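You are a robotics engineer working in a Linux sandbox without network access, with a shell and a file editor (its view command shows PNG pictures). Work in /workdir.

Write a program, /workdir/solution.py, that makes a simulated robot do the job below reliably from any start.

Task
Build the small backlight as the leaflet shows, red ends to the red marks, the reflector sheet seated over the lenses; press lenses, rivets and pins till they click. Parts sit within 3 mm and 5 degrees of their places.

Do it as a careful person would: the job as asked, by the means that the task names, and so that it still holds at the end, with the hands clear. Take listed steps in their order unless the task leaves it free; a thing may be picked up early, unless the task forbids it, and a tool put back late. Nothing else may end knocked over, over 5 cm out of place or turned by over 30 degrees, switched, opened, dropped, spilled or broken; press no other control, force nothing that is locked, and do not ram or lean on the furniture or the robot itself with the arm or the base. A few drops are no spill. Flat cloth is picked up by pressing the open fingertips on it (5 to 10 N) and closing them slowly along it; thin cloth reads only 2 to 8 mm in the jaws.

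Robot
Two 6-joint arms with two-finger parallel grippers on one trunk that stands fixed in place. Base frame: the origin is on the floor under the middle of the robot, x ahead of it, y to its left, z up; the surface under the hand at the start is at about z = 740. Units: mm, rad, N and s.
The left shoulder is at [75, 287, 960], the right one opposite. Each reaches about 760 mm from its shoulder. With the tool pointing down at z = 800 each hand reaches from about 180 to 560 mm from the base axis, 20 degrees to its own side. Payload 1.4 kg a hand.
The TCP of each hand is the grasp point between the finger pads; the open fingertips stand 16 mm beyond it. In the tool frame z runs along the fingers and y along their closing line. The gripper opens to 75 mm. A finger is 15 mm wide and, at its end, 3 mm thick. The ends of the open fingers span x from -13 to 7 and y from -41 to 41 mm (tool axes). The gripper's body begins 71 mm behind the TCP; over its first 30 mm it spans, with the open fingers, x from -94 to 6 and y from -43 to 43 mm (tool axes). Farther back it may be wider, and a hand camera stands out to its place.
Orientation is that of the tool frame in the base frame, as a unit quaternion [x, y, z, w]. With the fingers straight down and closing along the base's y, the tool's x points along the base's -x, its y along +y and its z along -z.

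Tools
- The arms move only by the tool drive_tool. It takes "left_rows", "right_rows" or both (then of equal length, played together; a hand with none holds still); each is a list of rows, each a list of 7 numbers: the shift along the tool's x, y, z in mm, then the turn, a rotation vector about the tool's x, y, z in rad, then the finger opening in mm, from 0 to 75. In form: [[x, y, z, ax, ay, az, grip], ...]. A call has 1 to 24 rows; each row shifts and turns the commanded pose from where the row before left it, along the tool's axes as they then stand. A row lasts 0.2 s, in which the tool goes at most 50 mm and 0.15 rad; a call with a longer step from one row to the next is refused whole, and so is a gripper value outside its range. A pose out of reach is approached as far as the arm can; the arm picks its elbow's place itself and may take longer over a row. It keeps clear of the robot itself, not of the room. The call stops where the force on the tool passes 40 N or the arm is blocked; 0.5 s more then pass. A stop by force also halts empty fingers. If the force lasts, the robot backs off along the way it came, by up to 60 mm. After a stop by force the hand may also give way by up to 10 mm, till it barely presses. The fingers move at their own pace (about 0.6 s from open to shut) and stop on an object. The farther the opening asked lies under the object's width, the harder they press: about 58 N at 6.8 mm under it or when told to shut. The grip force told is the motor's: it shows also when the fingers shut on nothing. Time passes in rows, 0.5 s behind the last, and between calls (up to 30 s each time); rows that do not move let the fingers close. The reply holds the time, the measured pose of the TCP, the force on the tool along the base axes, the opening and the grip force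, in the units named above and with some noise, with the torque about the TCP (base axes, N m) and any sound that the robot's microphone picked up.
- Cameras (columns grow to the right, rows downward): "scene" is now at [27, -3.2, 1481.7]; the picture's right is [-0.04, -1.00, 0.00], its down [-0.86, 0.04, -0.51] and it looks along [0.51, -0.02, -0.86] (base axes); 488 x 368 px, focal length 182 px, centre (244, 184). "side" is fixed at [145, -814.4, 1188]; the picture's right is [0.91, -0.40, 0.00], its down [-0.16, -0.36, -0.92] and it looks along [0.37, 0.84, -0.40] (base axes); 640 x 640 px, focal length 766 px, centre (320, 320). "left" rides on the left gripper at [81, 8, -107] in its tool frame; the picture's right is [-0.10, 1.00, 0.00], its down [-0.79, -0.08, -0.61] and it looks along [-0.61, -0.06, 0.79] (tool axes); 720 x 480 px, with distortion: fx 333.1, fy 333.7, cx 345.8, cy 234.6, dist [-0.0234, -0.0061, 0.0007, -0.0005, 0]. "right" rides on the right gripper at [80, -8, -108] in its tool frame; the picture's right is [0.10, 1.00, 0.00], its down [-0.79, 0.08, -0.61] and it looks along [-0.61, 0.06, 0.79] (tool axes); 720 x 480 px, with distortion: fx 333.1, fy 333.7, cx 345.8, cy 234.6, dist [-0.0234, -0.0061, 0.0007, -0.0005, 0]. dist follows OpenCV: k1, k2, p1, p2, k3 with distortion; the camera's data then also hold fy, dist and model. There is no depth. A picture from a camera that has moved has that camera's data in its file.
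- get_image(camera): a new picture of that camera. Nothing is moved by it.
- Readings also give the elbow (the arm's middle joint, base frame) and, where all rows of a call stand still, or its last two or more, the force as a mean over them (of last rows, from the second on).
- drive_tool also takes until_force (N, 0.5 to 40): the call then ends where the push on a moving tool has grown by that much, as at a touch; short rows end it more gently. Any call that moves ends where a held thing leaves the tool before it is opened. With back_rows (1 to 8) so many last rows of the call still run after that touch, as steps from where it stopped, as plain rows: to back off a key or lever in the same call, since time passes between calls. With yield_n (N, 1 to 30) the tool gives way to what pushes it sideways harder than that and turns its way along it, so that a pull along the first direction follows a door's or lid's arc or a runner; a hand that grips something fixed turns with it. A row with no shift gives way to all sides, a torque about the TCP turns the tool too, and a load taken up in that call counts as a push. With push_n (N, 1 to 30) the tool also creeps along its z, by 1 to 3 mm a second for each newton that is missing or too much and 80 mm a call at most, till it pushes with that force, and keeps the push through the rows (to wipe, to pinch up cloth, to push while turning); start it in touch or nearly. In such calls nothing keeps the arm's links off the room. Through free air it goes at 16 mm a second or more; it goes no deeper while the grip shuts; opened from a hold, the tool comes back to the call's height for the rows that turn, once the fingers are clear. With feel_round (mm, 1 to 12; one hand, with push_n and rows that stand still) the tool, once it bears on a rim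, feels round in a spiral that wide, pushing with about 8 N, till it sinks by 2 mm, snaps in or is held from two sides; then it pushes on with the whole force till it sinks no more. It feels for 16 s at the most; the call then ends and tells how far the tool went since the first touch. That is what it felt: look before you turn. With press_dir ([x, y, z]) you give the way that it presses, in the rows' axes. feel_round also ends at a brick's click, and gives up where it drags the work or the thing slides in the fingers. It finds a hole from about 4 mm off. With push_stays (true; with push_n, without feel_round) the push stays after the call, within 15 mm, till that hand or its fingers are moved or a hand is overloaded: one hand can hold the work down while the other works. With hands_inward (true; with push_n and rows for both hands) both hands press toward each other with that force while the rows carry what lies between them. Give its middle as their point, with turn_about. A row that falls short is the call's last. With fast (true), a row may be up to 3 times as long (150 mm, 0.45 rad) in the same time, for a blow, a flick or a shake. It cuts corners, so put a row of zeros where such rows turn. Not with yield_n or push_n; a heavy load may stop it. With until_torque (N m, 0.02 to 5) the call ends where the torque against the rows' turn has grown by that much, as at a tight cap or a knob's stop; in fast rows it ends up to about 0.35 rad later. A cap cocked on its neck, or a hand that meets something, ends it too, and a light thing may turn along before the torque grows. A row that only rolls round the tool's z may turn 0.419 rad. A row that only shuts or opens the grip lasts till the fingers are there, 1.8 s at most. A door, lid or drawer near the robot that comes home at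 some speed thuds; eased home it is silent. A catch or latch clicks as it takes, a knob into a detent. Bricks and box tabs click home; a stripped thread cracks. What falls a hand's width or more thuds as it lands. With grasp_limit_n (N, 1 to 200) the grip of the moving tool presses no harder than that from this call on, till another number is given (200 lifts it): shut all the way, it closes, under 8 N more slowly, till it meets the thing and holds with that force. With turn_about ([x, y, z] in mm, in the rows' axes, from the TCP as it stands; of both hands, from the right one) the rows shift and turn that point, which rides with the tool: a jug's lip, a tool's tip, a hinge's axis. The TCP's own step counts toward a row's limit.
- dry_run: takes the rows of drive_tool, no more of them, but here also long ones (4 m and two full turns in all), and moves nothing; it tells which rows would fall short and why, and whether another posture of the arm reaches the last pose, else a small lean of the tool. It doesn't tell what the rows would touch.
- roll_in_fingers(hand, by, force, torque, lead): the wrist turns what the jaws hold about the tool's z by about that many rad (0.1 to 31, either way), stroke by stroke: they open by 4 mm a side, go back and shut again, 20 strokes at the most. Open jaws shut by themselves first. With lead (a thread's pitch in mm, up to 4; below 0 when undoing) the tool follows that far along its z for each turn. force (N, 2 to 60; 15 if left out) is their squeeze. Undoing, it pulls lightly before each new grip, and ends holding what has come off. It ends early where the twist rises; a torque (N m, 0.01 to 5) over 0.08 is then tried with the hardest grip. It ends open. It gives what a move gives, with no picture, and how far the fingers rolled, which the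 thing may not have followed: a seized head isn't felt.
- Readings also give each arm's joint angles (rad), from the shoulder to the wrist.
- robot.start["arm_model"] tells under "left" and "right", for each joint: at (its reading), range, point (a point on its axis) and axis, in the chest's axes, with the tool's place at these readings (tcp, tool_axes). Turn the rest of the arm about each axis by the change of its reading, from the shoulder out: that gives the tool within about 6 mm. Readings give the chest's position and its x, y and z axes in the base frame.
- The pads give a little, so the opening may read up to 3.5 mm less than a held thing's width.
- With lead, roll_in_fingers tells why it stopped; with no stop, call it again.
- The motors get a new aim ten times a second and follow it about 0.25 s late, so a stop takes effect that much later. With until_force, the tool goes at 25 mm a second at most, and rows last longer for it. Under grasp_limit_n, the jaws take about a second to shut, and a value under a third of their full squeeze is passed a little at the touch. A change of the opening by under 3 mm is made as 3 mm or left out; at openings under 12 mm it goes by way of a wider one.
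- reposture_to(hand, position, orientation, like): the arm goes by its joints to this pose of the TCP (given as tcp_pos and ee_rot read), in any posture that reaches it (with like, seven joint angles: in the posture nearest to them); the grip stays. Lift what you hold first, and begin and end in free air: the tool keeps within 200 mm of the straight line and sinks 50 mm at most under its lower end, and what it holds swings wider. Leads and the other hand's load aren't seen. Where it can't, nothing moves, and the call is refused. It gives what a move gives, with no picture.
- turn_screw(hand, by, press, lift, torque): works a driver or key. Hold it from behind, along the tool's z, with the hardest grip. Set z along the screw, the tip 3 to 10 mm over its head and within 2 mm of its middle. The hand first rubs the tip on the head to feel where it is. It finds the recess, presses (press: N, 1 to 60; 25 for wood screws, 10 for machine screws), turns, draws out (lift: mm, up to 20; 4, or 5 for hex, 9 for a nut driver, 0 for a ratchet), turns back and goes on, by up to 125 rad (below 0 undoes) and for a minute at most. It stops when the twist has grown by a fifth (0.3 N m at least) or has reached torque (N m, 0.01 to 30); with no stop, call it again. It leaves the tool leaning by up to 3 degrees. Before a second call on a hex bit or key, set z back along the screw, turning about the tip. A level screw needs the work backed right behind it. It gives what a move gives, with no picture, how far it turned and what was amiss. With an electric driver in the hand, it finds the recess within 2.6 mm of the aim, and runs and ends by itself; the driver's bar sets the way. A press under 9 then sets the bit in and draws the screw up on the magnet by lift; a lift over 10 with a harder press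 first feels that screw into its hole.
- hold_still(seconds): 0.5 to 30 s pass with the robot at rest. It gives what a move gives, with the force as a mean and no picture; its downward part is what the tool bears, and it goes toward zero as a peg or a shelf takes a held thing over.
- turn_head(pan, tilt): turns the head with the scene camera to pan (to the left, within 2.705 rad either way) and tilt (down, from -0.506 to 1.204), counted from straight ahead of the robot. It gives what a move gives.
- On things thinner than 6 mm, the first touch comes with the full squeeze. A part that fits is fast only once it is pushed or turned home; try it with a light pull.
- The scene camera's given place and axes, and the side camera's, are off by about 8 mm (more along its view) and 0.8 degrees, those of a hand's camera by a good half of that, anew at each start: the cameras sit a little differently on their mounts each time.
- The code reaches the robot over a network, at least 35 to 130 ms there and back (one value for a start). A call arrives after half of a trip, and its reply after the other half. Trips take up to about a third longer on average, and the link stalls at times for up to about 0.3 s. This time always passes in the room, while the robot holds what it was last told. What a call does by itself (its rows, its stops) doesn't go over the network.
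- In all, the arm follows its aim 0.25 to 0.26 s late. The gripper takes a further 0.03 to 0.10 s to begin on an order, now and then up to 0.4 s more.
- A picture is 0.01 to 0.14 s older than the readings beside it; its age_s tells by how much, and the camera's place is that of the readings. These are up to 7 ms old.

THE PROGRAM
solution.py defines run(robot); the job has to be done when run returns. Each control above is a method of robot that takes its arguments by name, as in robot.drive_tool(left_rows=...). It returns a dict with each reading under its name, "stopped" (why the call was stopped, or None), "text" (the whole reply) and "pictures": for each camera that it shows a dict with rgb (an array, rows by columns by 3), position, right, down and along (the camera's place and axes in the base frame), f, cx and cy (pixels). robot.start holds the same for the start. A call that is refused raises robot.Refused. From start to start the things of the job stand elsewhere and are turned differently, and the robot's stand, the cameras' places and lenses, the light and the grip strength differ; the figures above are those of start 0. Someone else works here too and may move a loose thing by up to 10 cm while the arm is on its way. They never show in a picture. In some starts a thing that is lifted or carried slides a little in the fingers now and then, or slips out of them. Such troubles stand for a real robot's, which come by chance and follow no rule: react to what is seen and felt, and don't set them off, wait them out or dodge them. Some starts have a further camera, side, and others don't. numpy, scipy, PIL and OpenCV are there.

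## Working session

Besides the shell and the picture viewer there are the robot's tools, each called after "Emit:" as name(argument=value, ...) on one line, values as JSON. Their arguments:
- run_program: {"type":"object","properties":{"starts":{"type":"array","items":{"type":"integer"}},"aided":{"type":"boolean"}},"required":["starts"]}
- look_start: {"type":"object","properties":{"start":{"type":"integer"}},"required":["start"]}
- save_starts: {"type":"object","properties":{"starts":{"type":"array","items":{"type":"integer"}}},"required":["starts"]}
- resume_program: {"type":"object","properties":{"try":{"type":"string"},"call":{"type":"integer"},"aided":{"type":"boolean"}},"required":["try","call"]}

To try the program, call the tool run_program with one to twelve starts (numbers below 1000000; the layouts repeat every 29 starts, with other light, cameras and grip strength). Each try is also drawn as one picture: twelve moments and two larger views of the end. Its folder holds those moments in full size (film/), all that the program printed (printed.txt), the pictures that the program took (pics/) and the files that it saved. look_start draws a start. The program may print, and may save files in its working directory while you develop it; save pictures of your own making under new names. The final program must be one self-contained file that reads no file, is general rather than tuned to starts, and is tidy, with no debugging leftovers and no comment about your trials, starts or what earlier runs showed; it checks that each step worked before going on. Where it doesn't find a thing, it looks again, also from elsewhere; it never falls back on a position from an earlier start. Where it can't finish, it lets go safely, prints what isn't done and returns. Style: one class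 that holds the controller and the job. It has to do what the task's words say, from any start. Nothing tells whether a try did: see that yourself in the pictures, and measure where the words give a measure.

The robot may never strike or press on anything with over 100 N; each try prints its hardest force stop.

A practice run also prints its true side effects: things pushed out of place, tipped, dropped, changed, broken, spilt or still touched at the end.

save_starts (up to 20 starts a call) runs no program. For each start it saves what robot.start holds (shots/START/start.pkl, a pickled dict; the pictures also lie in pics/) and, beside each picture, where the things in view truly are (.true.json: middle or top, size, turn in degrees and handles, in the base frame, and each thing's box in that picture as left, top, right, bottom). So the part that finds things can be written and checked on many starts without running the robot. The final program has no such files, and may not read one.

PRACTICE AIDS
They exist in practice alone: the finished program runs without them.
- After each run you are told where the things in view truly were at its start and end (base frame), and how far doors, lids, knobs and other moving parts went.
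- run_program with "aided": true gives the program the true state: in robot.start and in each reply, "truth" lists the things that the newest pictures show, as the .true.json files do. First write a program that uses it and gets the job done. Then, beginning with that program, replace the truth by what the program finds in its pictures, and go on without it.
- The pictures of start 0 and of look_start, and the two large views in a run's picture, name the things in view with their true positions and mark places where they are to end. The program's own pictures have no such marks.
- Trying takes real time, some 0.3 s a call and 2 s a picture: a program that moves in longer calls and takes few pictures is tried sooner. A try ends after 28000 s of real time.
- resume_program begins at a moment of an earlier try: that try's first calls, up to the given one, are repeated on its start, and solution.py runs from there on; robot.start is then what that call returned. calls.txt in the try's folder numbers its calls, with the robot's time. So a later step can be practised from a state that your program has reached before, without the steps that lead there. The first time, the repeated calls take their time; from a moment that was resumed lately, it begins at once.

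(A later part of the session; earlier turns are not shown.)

```bash
cd /workdir && wc -l src/* && cat src/00_head* src/35_parts* src/50_find*
```

```text
  271 src/00_head.py
   73 src/10_kin.py
  157 src/20_filter.py
  190 src/30_vision.py
   91 src/35_parts.py
  161 src/40_motion.py
  237 src/45_plan.py
  144 src/50_find.py
  170 src/55_look.py
  264 src/60_job.py
   23 src/70_run.py
 1781 total
"""Builds the small backlight: strips, lenses, reflector sheet, rivets, pins.

The arms' readings are off by millimetres and degrees, so everything is guided
by the hand cameras. Each camera is calibrated on the outline of its own
fingers. One Kalman filter then learns the errors of both arms together with
the places of all things, from the round marks that the things carry.
Poses are 4 x 4 matrices; units are mm, rad and N.
"""
import itertools
from types import SimpleNamespace as Record

import cv2
import numpy as np
from numpy.linalg import inv as inverse
from scipy import ndimage
from scipy.linalg import block_diag

DEG = np.pi / 180
HANDS = ("left", "right")
UP = np.array([0.0, 0.0, 1.0])

# The arms. Joint angles count from the posture with the upper arm upright, the
# forearm level and the tool down; the left arm is the mirror of the right one.
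SHOULDER = {"left": np.array([60.0, 300, 960]), "right": np.array([60.0, -300, 960])}
JOINT_SIGN = {"left": np.array([-1.0, 1, 1, 1, -1, -1]), "right": np.ones(6)}
JOINT_ZERO = np.array([0, 0, 1, 1, 1, 0]) * np.pi / 2
JOINT_AXES = np.array([[0.0, 0, 1], [0, 1, 0], [0, 1, 0], [0, 1, 0], [-1, 0, 0], [0, 0, -1]])
LINKS = np.array([[20, 0, 0], [0, 0, 264], [245, 0, 60], [0, 0, -74], [0, 0, 0], [-44, 0, -166.3]])
STRAIGHT = np.arctan2(LINKS[2, 0], LINKS[2, 2])
JOINT_LOW = np.array([-2.5, -1.53, 0.45, -1.53, 0.04, -2.059]) - JOINT_ZERO
JOINT_HIGH = np.array([2.5, 2.05, 3.05, 1.535, 3.1, 2.059]) - JOINT_ZERO
JOINT_STIFFNESS = np.array([350e3, 350e3, 350e3, 40e3, 40e3, 40e3])

# An arm's errors, their usual size and their spread: turn and shift of its foot, joint
# offsets, sag of four joints, turn and shift of the tool, the play of the joints, and
# the shoulder's sag under the forearm.
ARM_USUAL = np.r_[0, -1.2, 0, 0, 0, 0, 0, 0.65, 0.3, 0, 0, 0, 0.3, 0, 0.5, 0.4, np.zeros(12), 0.3] * DEG
ARM_SPREAD = np.r_[[0.5 * DEG] * 3, 14, 14, 10, np.array([1, 1, 1, 4, 3, 3]) * DEG,
                   np.array([0.25, 0.25, 0.3, 0.6]) * DEG, [0.4 * DEG] * 3, [0.6] * 3,
                   np.array([0.1, 0.04, 0.04, 0.08, 0.08, 0.12, 0.5]) * DEG]
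PLAY = slice(22, 28)

# The elbow's error is kept below this, and it settles by no more than this in a row.
MOST_ELBOW_ERROR = 0.35
ELBOW_SETTLING = 0.016

# The ways in which a thing's pose may be off: three shifts and three turns.
ON_THE_LEVEL = np.array([1.0, 1, 0, 0, 0, 1])
IN_THE_JAWS = np.array([1.0, 0.3, 1, 0.2, 1, 0.2])
ASKEW = np.array([1.4, 0.7, 1.4, 3.4, 1, 3.4])
IN_THE_PINCH = np.array([1.0, 1, 1, 10, 5, 5])
ANY_SHIFT = np.array([1.0, 1, 1, 0, 0, 0])
ANY_WAY = np.ones(6)

# Corners of a finger's outline in tool axes (y from its inner face), and the
# stretches between them that show against the background.
FINGER = np.array([[4.9, 0.15, 16], [5.6, 2.63, 16.37], [5.4, 7.6, -10.9],
                   [5.9, 14.35, -28], [-6.1, 0.03, 15.7], [-31.5, 0.45, -14]])
FINGERTIPS = np.array([0.0, 0, 16])
FINGER_EDGES = ((0, 1, 0.35, 0.65, 3), (1, 2, 0.12, 0.8, 12), (2, 3, 0.3, 1, 8),
                (4, 0, 0.25, 0.8, 5), (5, 4, 0.3, 0.9, 10))
FINGER_HULLS = (np.vstack([FINGER[[0, 1, 2, 4, 5]], [[5.4, 0, -11], [-6, 2.5, 15.7]]]),
                np.vstack([FINGER[[2, 3, 5]], [[5.4, 0, -11], [6, 0, -60], [6, 30, -60],
                                               [-75, 0, -55], [-75, 30, -60]]]))

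# Balls that stand for the hand when it must keep clear of things: x, y, z, radius.
FINGER_BALLS = np.vstack([np.linspace(a, b, n) for a, b, n in (
    ((5, 0, 16, 0), (-6, 0, 16, 0), 3), ((5, 2.6, 16, 0), (5.4, 7.6, -11, 2), 5),
    ((5.6, 11, -20, 2), (6, 30, -60, 3), 4), ((5.2, 0, 6, 1), (6, 0, -60, 3), 6),
    ((-6, 2.6, 16, 0), (-40, 12, -21, 2), 6), ((-14, 0, 6, 1), (-40, 0, -21, 2), 3),
    ((-55, 0, -29, 2), (-95, 0, -40, 2), 4), ((-55, 16, -29, 2), (-95, 20, -40, 2), 4),
    ((-95, 0, -50, 3), (-95, 0, -70, 3), 3), ((-95, 13, -50, 3), (-95, 16, -70, 3), 3),
    ((-95, 26, -50, 3), (-95, 32, -70, 3), 3))])
HAND_BALLS = np.array([(x, y, -80, 10) for x in (0, -45, -90) for y in (-43, -15, 15, 43)]
                      + [(x, 0, -120, 8) for x in (20, 40, 60)]
                      + [(-44 + 35 * x, 35 * y, z, 10) for x, y in ((1, 0), (-1, 0), (0, 1), (0, -1))
                         for z in (-130, -180, -240)])
CAMERA_BALLS = np.array([(x, y, z, 2) for x in (-11, 0, 11) for y in (-11, 11) for z in (-2, -13, -24)])

# Heights: the table's in the base frame, the others above the table.
TABLE = 740.0
BOARD_TOP = 12.0
PAN_FLOOR = 8.0
PAN_RAILS = 11.0
PAN_RIM = 39.0
CRUISE = 50.0

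# Postures: degrees outward from the shoulder, reach, height, degrees of lean.
PARKED = (65, 240, 990, 0)

# Ways for a hand to evade things: how far up, how far back, degrees of lean.
EVASIONS = np.array(list(itertools.product((0, 8, 16, 25, 35, 50, 70, 100, 140, 180), range(0, 241, 20), (0, 15))))

# Ways to look at a thing: distance, degrees of twist and degrees of lean.
VIEWPOINTS = ((250, 0, 15), (220, 40, 5), (300, -30, 15))

# Places in the pan, whose x runs away from the red end.
STRIP_ROWS = (-34.0, 34.0)
LED_STEPS = (-103.0, -35.0, 35.0, 103.0)
RIVET_HOLES = tuple((x, y) for x in (-70.0, 70.0) for y in (-59.0, 59.0))
PIN_HOLES = tuple((x, 0.0) for x in (-125.0, -69.0, 69.0, 125.0))

SEATS = {
    "strip": [(0.0, y, PAN_FLOOR) for y in STRIP_ROWS],
    "lens": [(x, y, PAN_RAILS) for x in LED_STEPS for y in STRIP_ROWS],
    "sheet": [(0.0, 0.0, PAN_RAILS)],
    "rivet": [(x, y, PAN_RAILS - 7.5) for x, y in RIVET_HOLES],
    "pin": [(x, y, PAN_RAILS - 7.5) for x, y in PIN_HOLES],
}

# Places on the wooden board that holds the strips and the lenses.
STRIP_RESTS = ((0.0, 82.0, 22.0), (0.0, 32.0, 22.0))
LENS_POSTS = tuple((x, y, 21.0) for x in (-145.0, -103.0, -61.0, -19.0) for y in (-25.0, -75.0))
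BOARD_HOLES = tuple((x, -75.0, BOARD_TOP - 9) for x in (25.0, 65.0, 105.0, 145.0))

# Round marks of the large things: x, y, z (from the underside), radius, look.
DARK, BRIGHT, YELLOW = range(3)
MARKS = {
    "pan": np.array([(x, y, PAN_RAILS, 2.75, DARK) for x, y in PIN_HOLES]
                    + [(x, y, PAN_RAILS, 2.0, DARK) for x, y in RIVET_HOLES]
                    + [(x, y, 39.4, 1.9, BRIGHT) for x in range(-160, 161, 80) for y in (-106, 106)]),
    "board": np.array([(x, y, 12, r, DARK) for x in (25, 65, 105, 145)
                       for y, r in ((-25, 2.55), (-75, 3.55))]),
    "sheet": np.array([(x, y, 0.6, 10.5, DARK) for x in LED_STEPS for y in STRIP_ROWS]
                      + [(x, y, 0.6, 4.5, DARK) for x in (-126, 0, 126) for y in STRIP_ROWS]
                      + [(x, y, 0.6, 4.5, DARK) for x, y in PIN_HOLES]
                      + [(x, y, 0.6, 3.7, DARK) for x, y in RIVET_HOLES]
                      + [(x, y, 0.6, 1.5, DARK) for x in (-35, 35) for y in (-16, -8, 8, 16)]),
    "strip": np.array([(x, 0, 2.9, 2.5, DARK) for x in (-126, 0)]
                      + [(x, 0, 3.0, 2.2, YELLOW) for x in (-16, 16)]
                      + [(x, 0, 5.3, 1.8, YELLOW) for x in LED_STEPS]),
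}
HALF_SIZE = {"pan": (184, 109), "board": (165, 102), "sheet": (174, 99), "strip": (135, 9)}

# How they look from afar: their material, the height of their rim, and the cells that gaps in them span.
LOOKS = {"pan": ("grey", 37, 1), "board": ("wood", 12, 17), "sheet": ("white", 26, 1), "strip": ("white", 15, 1)}

# Profiles of the round parts: radius and height of each ring, from below.
PROFILES = {
    "lens": np.array([(9.5, 0), (9.5, 1.5), (9, 3), (9, 6.3), (8.3, 7.6), (6, 9)]),
    "rivet": np.array([(0.7, 0), (2, 3), (2, 9), (7, 9), (7, 16.5), (5.5, 18)]),
    "pin": np.array([(1.2, 0), (2.8, 3.5), (2.8, 9), (7, 9), (7, 18), (3.2, 18), (0.7, 34)]),
}

# The middle of their thick part, and the tilts in degrees at which they can rest.
MIDDLE = {"lens": 4.5, "rivet": 13.5, "pin": 13.5}
TILTS = {"lens": (0,), "rivet": (0, 55, 90, 180), "pin": (0, 90)}

# How parts are handled, in the leaflet's order: their width in the jaws, the opening to go
# round them and to let go, the squeeze, the height of the fingers' lowest corner on them,
# how far above their seat they are lined up and let go, and the hardest push on them.
HANDLING = {
    "strip": Record(width=17, around=30, loose=23, squeeze=30, low=0.4, above=12.5, drop=2.5, push=7),
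    "lens": Record(width=17.4, around=32, loose=27, squeeze=50, low=2.2, above=5, drop=0, push=22),
    "sheet": Record(width=0, around=14, loose=6, squeeze=25, low=0.0, above=13, drop=9, push=0),
    "rivet": Record(width=12.5, around=26, loose=23, squeeze=50, low=11.5, above=12, drop=0, push=22),
    "pin": Record(width=12.5, around=26, loose=23, squeeze=50, low=11.5, above=12, drop=0, push=22),
}
SHEET_BITE = 14.0
GIVE = 0.22
DEEPER = 2.2
RELAY_COST = 6.0
MOST_FAILURES = 12

# The map of how high things stand: its corner, its cell and its number of cells.
MAP_CORNER = np.array([50.0, -750.0])
MAP_CELL = 2.0
MAP_SHAPE = (500, 850)
MAP_CELLS = (np.moveaxis(np.indices(MAP_SHAPE), 0, -1) + 0.5) * MAP_CELL + MAP_CORNER
MAP_REACH = np.linalg.norm(np.abs(MAP_CELLS) - SHOULDER["left"][:2], axis=-1)
TABLE_AND_STAND = np.where(np.all(np.abs(MAP_CELLS) < (170, 425), -1), 900, TABLE).astype(np.float32)


Setback = RuntimeError


def shift(x=0.0, y=0.0, z=0.0):
    pose = np.eye(4)
    pose[:3, 3] = x, y, z
    return pose


def turn(x=0.0, y=0.0, z=0.0):
    pose = np.eye(4)
    pose[:3, :3] = cv2.Rodrigues(np.array([x, y, z], float))[0]
    return pose


def turn_of(pose):
    """The rotation vector of a pose."""
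    rotation = pose[:3, :3]
    sine = (rotation - rotation.T)[[2, 0, 1], [1, 2, 0]] / 2
    size = np.linalg.norm(sine)
    return sine * np.arctan2(size, (np.trace(rotation) - 1) / 2) / max(size, 1e-12)


def part_of(pose, share):
    return shift(*share * pose[:3, 3]) @ turn(*share * turn_of(pose))


def apply(pose, points):
    """Points in the axes of a pose (or of each of a stack of poses), in the outer axes."""
    origin = pose[:3, 3] if pose.ndim == 2 else pose[..., None, :3, 3]
    return np.asarray(points, float) @ np.swapaxes(pose[..., :3, :3], -1, -2) + origin


def wrap(angle):
    return (angle + np.pi) % (2 * np.pi) - np.pi


def length(vectors):
    return np.linalg.norm(vectors, axis=-1)


def slopes(function, at, step=1e-5):
    """The value of a function and its Jacobian, by finite differences."""
    value = function(at)
    columns = [(function(at + step * unit) - value) / step for unit in np.eye(len(at))]
    return value, np.array(columns).T


def pointing_down(heading, lean=0.0):
    """The tool with its camera facing `heading`, the fingers leaning that way by `lean`."""
    return turn(z=heading) @ turn(y=np.pi - lean)


def optics_of(picture):
    """What it takes to project into a picture: the lens, and the camera's pose as given."""
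    camera = shift(*picture["position"])
    left, _, right = np.linalg.svd(np.array([picture["right"], picture["down"], picture["along"]]).T)
    camera[:3, :3] = left @ right
    return Record(camera=camera, rgb=np.asarray(picture["rgb"], np.float32), edges=None,
                  focal=np.array([picture["f"], picture.get("fy", picture["f"])]),
                  centre=np.array([picture["cx"], picture["cy"]]),
                  distortion=np.array(picture.get("dist", np.zeros(5)), float))


class BacklightBuilder:
    """The controller of the two arms and the job."""

    def __init__(self, robot):
        self.robot = robot
        self.state = np.zeros(0)
        self.covariance = np.zeros((0, 0))
        self.things = []
        self.pan = None
        self.clicked = False
        self.setbacks = self.failures = 0
        self.last_loss = SHOULDER["right"][:2]
        self.head_error = np.eye(4)
        self.table = np.zeros(MAP_SHAPE, bool)
        self.fixtures = TABLE_AND_STAND
        self.arms = {hand: Record(index=self.add_states(ARM_SPREAD), grip=75.0, held=None, lag=np.eye(4))
                     for hand in HANDS}
        self.read(robot.start)
        for hand, arm in self.arms.items():
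            arm.command, arm.seen_at = self.forward(hand, arm.joints), arm.joints
            arm.mount = inverse(arm.command) @ optics_of(robot.start["pictures"][hand]).camera
            self.anchor(hand)

    def read(self, reply):
        """Takes in a reply. The joint readings are refined by the finer reading of the TCP."""
        self.reading = reply
        for hand, arm in self.arms.items():
            joints = JOINT_SIGN[hand] * (np.delete(reply[hand + "_joint angles"], 2) - JOINT_ZERO)
            tcp, jacobian = slopes(lambda q: self.forward(hand, q)[:3, 3], joints)
            gap = np.array(reply[hand + "_tcp_pos"]) - tcp
            arm.joints = joints + jacobian.T @ np.linalg.solve(jacobian @ jacobian.T + 3000 * np.eye(3), gap)
            arm.width = reply[hand + "_width"]
            arm.force = np.array(reply.get(hand + "_mean force", reply[hand + "_wrist_force"]))

    # ------------------------------------------------- seeing the round parts

    def outline(self, view, kind, pose):
        """Points along a round part's outline in this view (in its axes), and its outward normals there."""
        angles = np.arange(28) * 2 * np.pi / 28
        rings = np.array([np.c_[r * np.cos(angles), r * np.sin(angles), z + 0 * angles] for r, z in PROFILES[kind]])
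        pixels = self.project(view, apply(pose, rings))
        pieces = []
        for k in range(len(rings) - 1):
            solid, flat = np.vstack(rings[k:k + 2]), np.vstack(pixels[k:k + 2])
            hull = cv2.convexHull(flat.astype(np.float32), returnPoints=False)[:, 0]
            hull = np.r_[hull, hull[0]]
            sides = np.diff(flat[hull], axis=0)
            normals = sides[:, ::-1] * [1, -1] / np.maximum(length(sides), 1e-6)[:, None]
            way = np.r_[0, np.cumsum(length(sides))]
            stops = np.arange(0.5, way[-1], max(1.0, np.ptp(pixels, axis=(0, 1)).sum() / 45))
            pieces.append(Record(points=np.array([np.interp(stops, way, c) for c in solid[hull].T]).T,
                                 normals=normals[np.searchsorted(way, stops) - 1],
                                 walls=normals, limits=(normals * flat[hull[:-1]]).sum(1)))
        points = np.vstack([piece.points for piece in pieces])
        flat = self.project(view, apply(pose, points))
        shown = np.all([(flat @ piece.walls.T - piece.limits).max(1) > -0.15 for piece in pieces], 0)
        shown &= ~np.any(np.tril((length(flat[:, None] - flat) < 0.7) & shown, -1), 1)
        return points[shown], np.vstack([piece.normals for piece in pieces])[shown]

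    @staticmethod
    def edge_tensor(view):
        """For each pixel, how clear an edge it lies on, as a vector at twice the edge's angle."""
        if view.edges is None:
            shade = cv2.GaussianBlur(np.log(view.rgb + 25), (0, 0), 0.9)
            shade = np.dstack([shade, 3 * (shade[..., 1] - shade[..., 0])])
            across, down = (cv2.Sobel(shade, -1, *order, scale=1 / 8) for order in ((1, 0), (0, 1)))
            tensor = np.dstack([(across * across - down * down).sum(2), 2 * (across * down).sum(2)])
            size = length(tensor) + 1e-9
            view.edges = tensor * (view.free * np.tanh(np.sqrt(size) / 0.12) / size)[..., None]
        return view.edges

    def search_outline(self, view, kind, pose, reach):
        """The shift in the picture (up to `reach` pixels) at which the outline fits best, and how well (0 to 1)."""
        points, normals = self.outline(view, kind, pose)
        pixels = self.project(view, apply(pose, points))
        span = np.arange(-int(reach), int(reach) + 1)
        shifts = np.stack(np.meshgrid(span, span), -1).reshape(-1, 2)
        doubled = np.c_[normals[:, 0] ** 2 - normals[:, 1] ** 2, 2 * normals.prod(1)]
        moved = shifts[:, None] + pixels
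        shown = np.maximum(self.sample(view.free, moved).sum(1), 0.7 * len(points))
        merit = (self.sample(self.edge_tensor(view), moved) * doubled).sum((1, 2)) / shown
        return shifts[merit.argmax()], merit.max()

    def fit_outline(self, view, kind, pose, reach):
        """The points of an outline that lie on edges near its expected place, and their share of it."""
        points, normals = self.outline(view, kind, pose)
        aside, merit = self.search_outline(view, kind, pose, reach)
        pixels = self.project(view, apply(pose, points)) + aside
        shade = np.sqrt(view.rgb + 4)
        for tolerance in (1.0, 0.5):
            offsets, steps = self.steps_across(shade, pixels, normals, 2)
            gaps, strength = self.nearest_peaks(offsets, length(steps))
            found = pixels + gaps[:, None] * normals
            shown = np.minimum(self.sample(view.free, pixels + normals), self.sample(view.free, pixels - normals)) > 0.9
            weights = shown * np.minimum(strength / 0.5, 1) ** 2 / (1 + (gaps / tolerance) ** 2)
            swirl = (pixels - pixels.mean(0))[:, ::-1] * [0.04, -0.04]
            rows = np.c_[normals, (normals * swirl).sum(1), np.ones(len(normals))]
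            step = np.linalg.solve(rows.T * weights @ rows + np.diag([0.1, 0.1, 0.3, 2]), rows.T * weights @ gaps)
            pixels = pixels + step[:2] + step[2] * swirl
        fitting = shown & (strength > 0.15) & (np.abs(gaps - rows @ step) < 0.8)
        return Record(points=points[fitting], pixels=found[fitting], normals=normals[fitting], merit=merit,
                      share=fitting.sum() / max(shown.sum(), 0.4 * len(shown)))

    def slants(self, view, thing):
        """The poses of a round part as it may be turned about the line of sight."""
        pose, index = self.pose_of(thing), thing.index[3:]
        sight = (self.local_pose(thing) @ inverse(pose))[:3, :3] @ (pose - view.camera)[:3, 3]
        sight /= length(sight)
        way = self.covariance[np.ix_(index, index)] @ sight
        count = int(60 * np.sqrt(abs(way @ sight))) if thing.hand or not self.is_upright(thing) else 0
        for angle in np.arange(-count, count + 1) * 0.045:
            state = self.state.copy()
            state[index] += angle * way / (way @ sight + 1e-12)
            yield self.pose_of(thing, state)

    def track_outline(self, view, thing):
        """Looks for a round part where it is expected and learns from it; tells whether it is there."""
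        reach = np.clip(4 * np.sqrt(np.diag(self.forecast(view, thing, [MIDDLE[thing.kind] * UP])[1]).max()), 5, 30)
        pose = max(self.slants(view, thing), key=lambda pose: self.search_outline(view, thing.kind, pose, reach)[1])
        fit = self.fit_outline(view, thing.kind, pose, reach)
        there = fit.share > 0.5 and fit.share * fit.merit > 0.29
        if there:
            self.absorb(view, thing, fit.points, fit.pixels, 0.2 * np.sqrt(len(fit.points)), fit.normals)
        return there

    # ----------------------------------------------- finding the large things

    def top_view(self, view, image, height):
        """An image of a view drawn on the map, as if all in it lay at this height."""
        return self.sample(image, self.project(view, np.dstack([MAP_CELLS, np.full(MAP_SHAPE, height)])))

    @staticmethod
    def materials(view):
        """For each material, an image that is 1 where the picture has its colour; the table shows the colour cast."""
        red, green, blue = np.moveaxis(np.log(cv2.GaussianBlur(view.rgb, (0, 0), 0.7) + 10), -1, 0)
        greenish = (2 * green - red - blue > 0.28) & (np.abs(red - blue) < 0.4)
        cast = (np.median((red - blue)[greenish]) + 0.03) / 2 if greenish.mean() > 0.02 else 0
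        red, blue = red - cast, blue + cast
        table = (green - red > 0.1) & (green - blue > 0.08)
        light = green - (np.median(green[table]) if table.mean() > 0.01 else 4.8)
        plain = (np.abs(red - blue - 0.06) < 0.25) & ~table
        found = {"table": table, "white": plain & (light > 0.45), "grey": plain & (light <= 0.45),
                 "black": light < np.where(plain, -0.15, -0.7),
                 "wood": (red - green > 0.05) & (green - blue > 0.22),
                 "red": np.clip(5 * (red - green - np.abs(green - blue) - 0.12), 0, 1)}
        return {name: mask.astype(np.float32) for name, mask in found.items()}

    def shows_sheet(self, view, sheet):
        """Whether the picture is evenly white where the sheet should be; the pan has holes at the same places."""
        pixels = self.project(view, apply(self.pose_of(sheet), self.body("sheet") * [0.93, 0.85, 0.8]))
        free, white, light = (self.sample(image, pixels) for image in (view.free, self.materials(view)["white"], view.rgb[..., 1]))
        return np.sum(free * white * (light > 0.7 * np.percentile(light * free, 95))) >= 0.6 * free.sum()

    def cover(self, view, things, margin):
        """1 where the picture shows one of these things or is within `margin` pixels of one."""
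        covered = np.zeros(view.rgb.shape[:2], np.float32)
        for thing in things:
            points = apply(self.pose_of(thing), self.body(thing.kind))
            points = points[apply(inverse(view.camera), points)[:, 2] > 20]
            if len(points):
                cv2.fillConvexPoly(covered, cv2.convexHull(self.project(view, points).round().astype(np.int32)), 1)
        return ndimage.maximum_filter(covered, 2 * margin + 1)

    def overview(self):
        """The head's picture of the table, with both arms out of the way."""
        self.make_room_for(None)
        view = optics_of(self.robot.get_image(camera="scene")["pictures"]["scene"])
        view.camera, view.free = self.head_error @ view.camera, np.ones(view.rgb.shape[:2], np.float32)
        green = ndimage.binary_opening(self.top_view(view, self.materials(view)["table"], TABLE) > 0.5, iterations=8)
        if not green.any():
            raise Setback("the table is not in sight")
        hull = cv2.convexHull(np.argwhere(green)[:, ::-1].astype(np.int32))
        self.table = cv2.fillConvexPoly(np.zeros(MAP_SHAPE, np.uint8), hull, 1) > 0
        return view

    def map_fixtures(self, view):
        """Whatever else hides the table, as the leaflet does, is taken to stand tall; the next tables hold low things."""
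        explained = self.materials(view)["table"] + self.cover(view, self.things, 4)
        hidden = ndimage.binary_opening(self.table & (self.top_view(view, explained, TABLE) < 0.5), np.ones((25, 25)))
        rise = ndimage.maximum_filter1d(np.minimum(4 * MAP_CELL * np.cumsum(hidden, 0), 500), 21, 1)
        neighbours = ~ndimage.maximum_filter(self.table, 41) & self.table.any(1, keepdims=True)
        self.fixtures = np.maximum(TABLE_AND_STAND, TABLE + np.maximum(rise, 80 * neighbours)).astype(np.float32)

    def locate(self, view, kind):
        """Rough poses that a large thing may have in the overview, the likeliest first; its red end is at -x."""
        material, height, gaps = LOOKS[kind]
        materials = self.materials(view)
        fill, red = (self.top_view(view, materials[name], TABLE + height) for name in (material, "red"))
        fill = ndimage.uniform_filter(ndimage.grey_closing(np.maximum(fill, red), gaps), 3)[::2, ::2]
        offsets = np.moveaxis(np.mgrid[-58:59, -58:59], 0, -1) * 2 * MAP_CELL
        headings, merits = np.arange(0, 180, 2) * DEG, []
        for heading in headings:
            outside = (np.abs(offsets @ turn(z=heading)[:2, :2]) - HALF_SIZE[kind]).max(-1)
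            inner, ring = outside < 0, (outside >= 0) & (outside < 16)
            merits.append(cv2.filter2D(fill, -1, inner / inner.sum() - ring / ring.sum()) * self.table[::2, ::2])
        merits, poses = np.array(merits), []
        while merits.max() > 0.35 and len(poses) < 3:
            k, row, column = np.unravel_index(merits.argmax(), merits.shape)
            pose = shift(*MAP_CELLS[2 * row, 2 * column], TABLE) @ turn(z=headings[k])
            local = (MAP_CELLS - pose[:2, 3]) @ pose[:2, :2]
            near = np.all(np.abs(local) < np.add(HALF_SIZE[kind], 8), -1)
            poses.append(pose @ turn(z=np.pi * (np.sum(red * near * local[..., 0]) > 0)))
            merits[:, near[::2, ::2]] = 0
        return poses

    # ------------------------------------------------ finding the round parts

    @staticmethod
    def lying(kind, heading, tilt):
        """The pose of a round part that is tilted on level ground, with its middle over the origin."""
        pose = turn(y=tilt * DEG) @ shift(z=-MIDDLE[kind])
        section = np.insert(PROFILES[kind], 1, 0, axis=1)
        return turn(z=heading * DEG) @ shift(z=-apply(pose, section)[:, 2].min()) @ pose

    def postures(self, kind):
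        """The ways in which a round part can rest, the upright one first."""
        return [self.lying(kind, heading, tilt) for tilt in TILTS[kind] for heading in range(0, 360, 15 if tilt % 180 else 360)]

    def blobs(self, view, allowed, any_colour=False):
        """The pixels of the small spots that stand out from their ground."""
        materials = self.materials(view)
        layers = np.dstack([view.free * allowed, materials["black"] + materials["white"] + materials["grey"]])
        allowed, plain = np.moveaxis(cv2.blur(self.top_view(view, layers.clip(0, 1), TABLE + 12), (4, 4)), -1, 0)
        colour = self.top_view(view, view.rgb, TABLE + 12).astype(np.uint8)
        contrast = np.log(colour + np.float32(10)) - np.log(cv2.medianBlur(colour, 23) + np.float32(10))
        contrast = length(cv2.GaussianBlur(contrast, (0, 0), 2))
        down, mixed, across = (ndimage.gaussian_filter(contrast, 1.5, order=(2 - k, k)) for k in range(3))
        round_one = down * across - mixed ** 2 > 0.12 * (down + across) ** 2
        merit = contrast * round_one * (any_colour | (plain > 0.5)) * (allowed > 0.9) * self.table * (self.fixtures == TABLE)
        cells = MAP_CELLS[(merit > 0.22) & (merit == ndimage.maximum_filter(merit, 9))]
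        return self.project(view, np.insert(cells, 2, TABLE + 12, axis=1))

    def specks(self, view):
        """The points at which the overview shows a small spot on the table, the most isolated first."""
        bare = ndimage.uniform_filter(self.top_view(view, self.materials(view)["table"], TABLE + 12), 25)
        spots = self.blobs(view, 1 - self.cover(view, self.things, 1), any_colour=True)
        points = np.reshape([self.point_at(view, pixel, TABLE + 12) for pixel in spots], (-1, 3))
        shares = self.on_map(bare, points)
        return points[np.argsort(-shares)][:np.sum(shares > 0.78)]

    def ground_map(self):
        """The heights of the level surfaces that a round part can rest on."""
        return np.minimum(self.height_map(without=self.all_of(*PROFILES)) - self.fixtures, BOARD_TOP) + TABLE

    def foot_under(self, view, pixel, ground):
        """The point of the ground on which a round part stands whose middle shows at this pixel."""
        levels = np.arange(TABLE + BOARD_TOP, TABLE - 0.5, -1)
        points = self.point_at(view, np.tile(pixel, (len(levels), 1)), levels + 11)
        first = np.argmax(self.on_map(ground, points) >= levels - 0.5)
        return np.r_[points[first, :2], levels[first]]

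    def best_posture(self, views, pixel, ground, materials):
        """Which lacking part in which posture looks most like what shows near a pixel of the first view."""
        offers, foot = [], self.foot_under(views[0], pixel, ground)
        scale = views[0].focal[0] / length(foot - views[0].camera[:3, 3])
        for kind in self.lacking():
            sunk = [shift(z=-9)] * int(kind != "lens" and foot[2] > TABLE)
            for number, posture in enumerate(self.postures(kind) + sunk):
                height = apply(posture, MIDDLE[kind] * UP)[2]
                pose = shift(*self.point_at(views[0], pixel, foot[2] + height)[0] - height * UP) @ posture
                aside, merit = self.search_outline(views[0], kind, pose, 8 * scale)
                pose = shift(*self.point_at(views[0], pixel + aside, foot[2] + height)[0] - height * UP) @ posture
                merits = [merit] + [self.search_outline(view, kind, pose, 3 * scale)[1] for view in views[1:]]
                black, green = (self.sample(materials[name], [pixel + aside])[0] > 0.5 for name in ("black", "table"))
                right_colour = black if kind == "rivet" else not (black or green)
                offers.append(Record(kind=kind, pose=pose, middle=apply(pose, MIDDLE[kind] * UP),
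                                     merit=np.mean(merits) * right_colour + 0.06 * (number == 0)))
        return max(offers, key=lambda offer: offer.merit)
```

```bash
cd /workdir && cat src/55_look* src/70_run*
```

```text
    # --------------------------------------------------------------- looking

    def track(self, view, thing, least=3):
        return self.track_outline(view, thing) if thing.kind in PROFILES else self.track_marks(view, thing, least)

    def is_landmark(self, view, thing):
        if thing.hand or (thing.seat and thing.kind in PROFILES) or not thing.examined:
            return False
        if thing.kind in MARKS:
            return True
        pixels = self.project(view, apply(self.pose_of(thing), self.body(thing.kind)))
        return self.sample(view.free, pixels).min() > 0.9 and np.ptp(pixels[:, 0]) > 15

    def look(self, hand, wanted=None, least=3):
        """Takes a picture and learns from the known things in it; notes on each whether it was seen."""
        view = self.photo(hand)
        for thing in self.things:
            thing.seen = thing is not wanted and self.is_landmark(view, thing) and self.track(view, thing)
        if wanted:
            wanted.seen = self.track(view, wanted, least)
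            wanted.seen |= any(sheet.seen and sheet.parent is wanted for sheet in self.all_of("sheet"))
        if wanted and not wanted.seen:
            covariance = self.covariance.copy()
            self.loosen(wanted, 3 * ON_THE_LEVEL)
            wanted.seen = self.track(view, wanted, max(least, 4))
            self.covariance = self.covariance if wanted.seen else covariance
        return view

    def calibrate_camera(self, hand):
        view = optics_of(self.robot.start["pictures"][hand])
        view.hand, view.opening = hand, self.arms[hand].width
        for outward in (-30, 0, -15, None):
            if self.calibrate_mount([view]):
                return
            if outward is None:
                raise Setback(f"the {hand} camera does not see its fingers")
            self.make_room_for(hand)
            self.take_posture(hand, outward, 330, 900, -10)
            view = self.photo(hand)

    def inspect(self, thing, hands=HANDS):
        """Makes sure of a thing by a look from above; tells whether that worked."""
        least = 4 if thing.seat else {"pan": 6, "board": 7, "sheet": 12}.get(thing.kind, 5)
        middle = MARKS[thing.kind][:, :3].mean(0) if thing.kind in MARKS else MIDDLE[thing.kind] * UP
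        for distance, twist, lean in VIEWPOINTS:
            hand = self.aim_at(apply(self.pose_of(thing), middle), distance, hands, twist, lean)
            self.look(hand, thing, least - (thing.examined or twist < 0))
            if thing.seen:
                break
        thing.examined = thing.seen
        return thing.seen

    def find_large(self, thing, view):
        """Finds a large thing anew, beginning with this overview."""
        for pan in (0.5, -0.2, None):
            others = [self.pose_of(other) for other in self.all_of(thing.kind) if other is not thing]
            covered = thing is self.pan and any(sheet.seat for sheet in self.all_of("sheet"))
            for pose in self.locate(view, "sheet" if covered else thing.kind):
                if all(length((pose - other)[:2, 3]) > 20 for other in others):
                    self.lay_down(thing, pose)
                    if self.inspect(thing):
                        return pose
            if pan is None:
                raise Setback(f"the {thing.kind} is not to be found")
            self.read(self.robot.turn_head(pan=pan, tilt=1.0))
            view = self.overview()

    def lay_down(self, thing, pose):
        """Notes that a large thing lies about there, on whatever is under it."""
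        above = [other for other in self.things if other.kind in PROFILES or any(k is thing for k in self.chain(other))]
        points = apply(pose, self.body(thing.kind) * [0.8, 0.6, 1])
        ground = self.on_map(self.height_map(without=above) - self.fixtures, points) + TABLE - points[:, 2]
        height = max(ground.max(), 0) * (thing.kind in HANDLING)
        self.put(thing, shift(z=0.7 * height) @ pose, np.array([20, 20, 0, 0, 0, 7]) + 0.6 * height * ANY_WAY)
        thing.examined, thing.seat = False, None

    def learn_arm(self, hand):
        """Looks at the nearest large things in several postures, which shows the filter the arm's errors."""
        things = sorted(self.all_of("pan", "board", "sheet"),
                        key=lambda thing: length(self.pose_of(thing)[:3, 3] - SHOULDER[hand]))
        for k, distance, twist, lean in ((0, 200, 50, 0), (0, 220, -50, 0), (0, 180, 0, 35), (1, 220, 0, 25)):
            self.aim_at(self.pose_of(things[k])[:3, 3], distance, [hand], twist, lean)
            self.look(hand)

    def lacking(self):
        return [kind for kind in PROFILES if len(self.all_of(kind)) < len(SEATS[kind])]

    def is_vacant(self, point, but=None):
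        return all(length((apply(self.pose_of(part), MIDDLE[part.kind] * UP) - point)[:2]) > 12
                   for part in self.all_of(*PROFILES) if part is not but)

    def sightings(self, views, around, within):
        """What looks like round parts that aren't known yet, in the first of these views and at or near a point."""
        view, ground, materials = views[0], self.ground_map(), self.materials(views[0])
        plain = tuple(MARKS) if self.setbacks else ("board",)
        allowed = 1 - self.cover(view, [thing for thing in self.things if thing.kind not in plain], 1)
        for pixel in [*self.blobs(view, allowed), *[self.project(view, around)] * (len(views) > 1)]:
            foot = self.foot_under(view, pixel, ground)
            sight = view.camera[:3, 3] - foot
            if self.lacking() and length((foot - around)[:2]) < within and sight[2] > 0.25 * length(sight):
                found = self.best_posture(views, pixel, ground, materials)
                if found.merit > 0.5 and self.is_vacant(found.middle):
                    yield found

    def examine(self, point):
        """Looks at a spot from two sides and takes note of the round parts there."""
        side = (-1) ** self.failures
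        hand = self.aim_at(point, 210, twist=-45 * side, lean=10)
        views = [self.look(hand), self.look(self.aim_at(point, 210, [hand], twist=60 * side, lean=30))]
        offers = [*self.sightings(views, point, 80), *self.sightings(views[::-1], point, 80)]
        for found in sorted(offers, key=lambda found: -found.merit):
            if found.merit < 0.58 or found.kind not in self.lacking() or not self.is_vacant(found.middle):
                continue
            part = self.add_thing(found.kind, found.pose, 3 * ON_THE_LEVEL)
            for view in views:
                self.turn_to(view)
                part.examined |= self.track_outline(view, part)
            if not part.examined:
                self.forget(part)

    def follow_hints(self, points, kinds, examined):
        """Examines those points that are new, as long as parts of these kinds are lacking."""
        for point in points:
            known = [self.pose_of(part)[:3, 3] for part in self.all_of(*PROFILES)]
            if set(kinds) & set(self.lacking()) and all(length((point - spot)[:2]) > 18 for spot in examined + known):
                self.examine(point)
                examined.append(point)

    def search(self, kinds):
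        """Looks over the table till all parts of these kinds are known: from the head, then from ever closer."""
        self.follow_hints([np.r_[self.last_loss, TABLE + 12]] * bool(self.failures) + list(self.specks(self.overview())), kinds, [])
        trays = self.all_of("pan", "sheet")
        inside = np.any([self.footprint(tray, 12) for tray in trays], 0)
        wanted = ndimage.minimum_filter(self.table & (self.fixtures == TABLE), 25) & (MAP_REACH < 740)
        for distance, twist in ((380, 0), (280, 30 * (-1) ** self.failures)):
            unseen, examined = wanted & ~(inside & (not self.setbacks)), []
            while unseen.any() and set(kinds) & set(self.lacking()):
                gain = ndimage.uniform_filter(unseen * 1.0, 120) * unseen / (100 + length(MAP_CELLS - self.last_loss))
                point = np.r_[MAP_CELLS.reshape(-1, 2)[gain.argmax()], TABLE]
                view = self.look(self.aim_at(point, distance, twist=twist, lean=10))
                free, covered = (self.top_view(view, image, TABLE + 8) > 0.5 for image in (view.free, self.cover(view, trays, 1)))
                shown = ndimage.minimum_filter(free, 15) & (inside | ~covered)
                away = length(MAP_CELLS - point[:2])
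                unseen = ndimage.binary_opening(unseen & ~(shown & (away < 0.7 * distance)) & (away > 60), iterations=3)
                hints = sorted(self.sightings([view], point, 350), key=lambda hint: -hint.merit)
                self.follow_hints([hint.middle for hint in hints], kinds, examined)

    def survey(self):
        """Finds all things of the job."""
        for hand in HANDS:
            self.calibrate_camera(hand)
            self.arms[hand].grip = 20.0
        view = self.overview()
        for kind in ("pan", "sheet", "board"):
            self.add_thing(kind, (self.locate(view, kind) + [np.eye(4)])[0], ANY_WAY)
        self.pan, sheet, board = self.things
        self.map_fixtures(view)
        rough = self.find_large(self.pan, view)
        self.head_error = shift(*(self.pose_of(self.pan) - rough)[:2, 3])
        view.camera = self.head_error @ view.camera
        self.find_large(sheet, view)
        self.learn_arm("left")
        self.find_large(board, view)
        self.map_fixtures(view)
        for kind, places in (("strip", STRIP_RESTS), ("lens", LENS_POSTS)):
            for place in places:
                self.add_thing(kind, shift(*place), 0.3 * ON_THE_LEVEL, board).examined = True
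        self.learn_arm("right")
        self.search(list(PROFILES))


    def give_up(self):
        """Puts down what the hands hold and takes them out of the way."""
        for hand, arm in self.arms.items():
            try:
                if arm.held:
                    arm.held.badly_held = True
                    self.deliver(self.next_carry(arm.held, SEATS[arm.held.kind][0]))
                self.take_posture(hand, *PARKED)
            except (Setback, self.robot.Refused) as setback:
                print(f"The {hand} hand could not finish clearing up:", setback)
                self.set_grip(hand, 30)


def run(robot):
    builder = BacklightBuilder(robot)
    try:
        builder.build()
        print("The backlight is built.")
    except (Setback, robot.Refused) as setback:
        builder.give_up()
        print(f"Stopped because {setback}. Not fitted:",
              ", ".join(f"{len(builder.free_seats(kind))} x {kind}" for kind in HANDLING if builder.free_seats(kind)))
```

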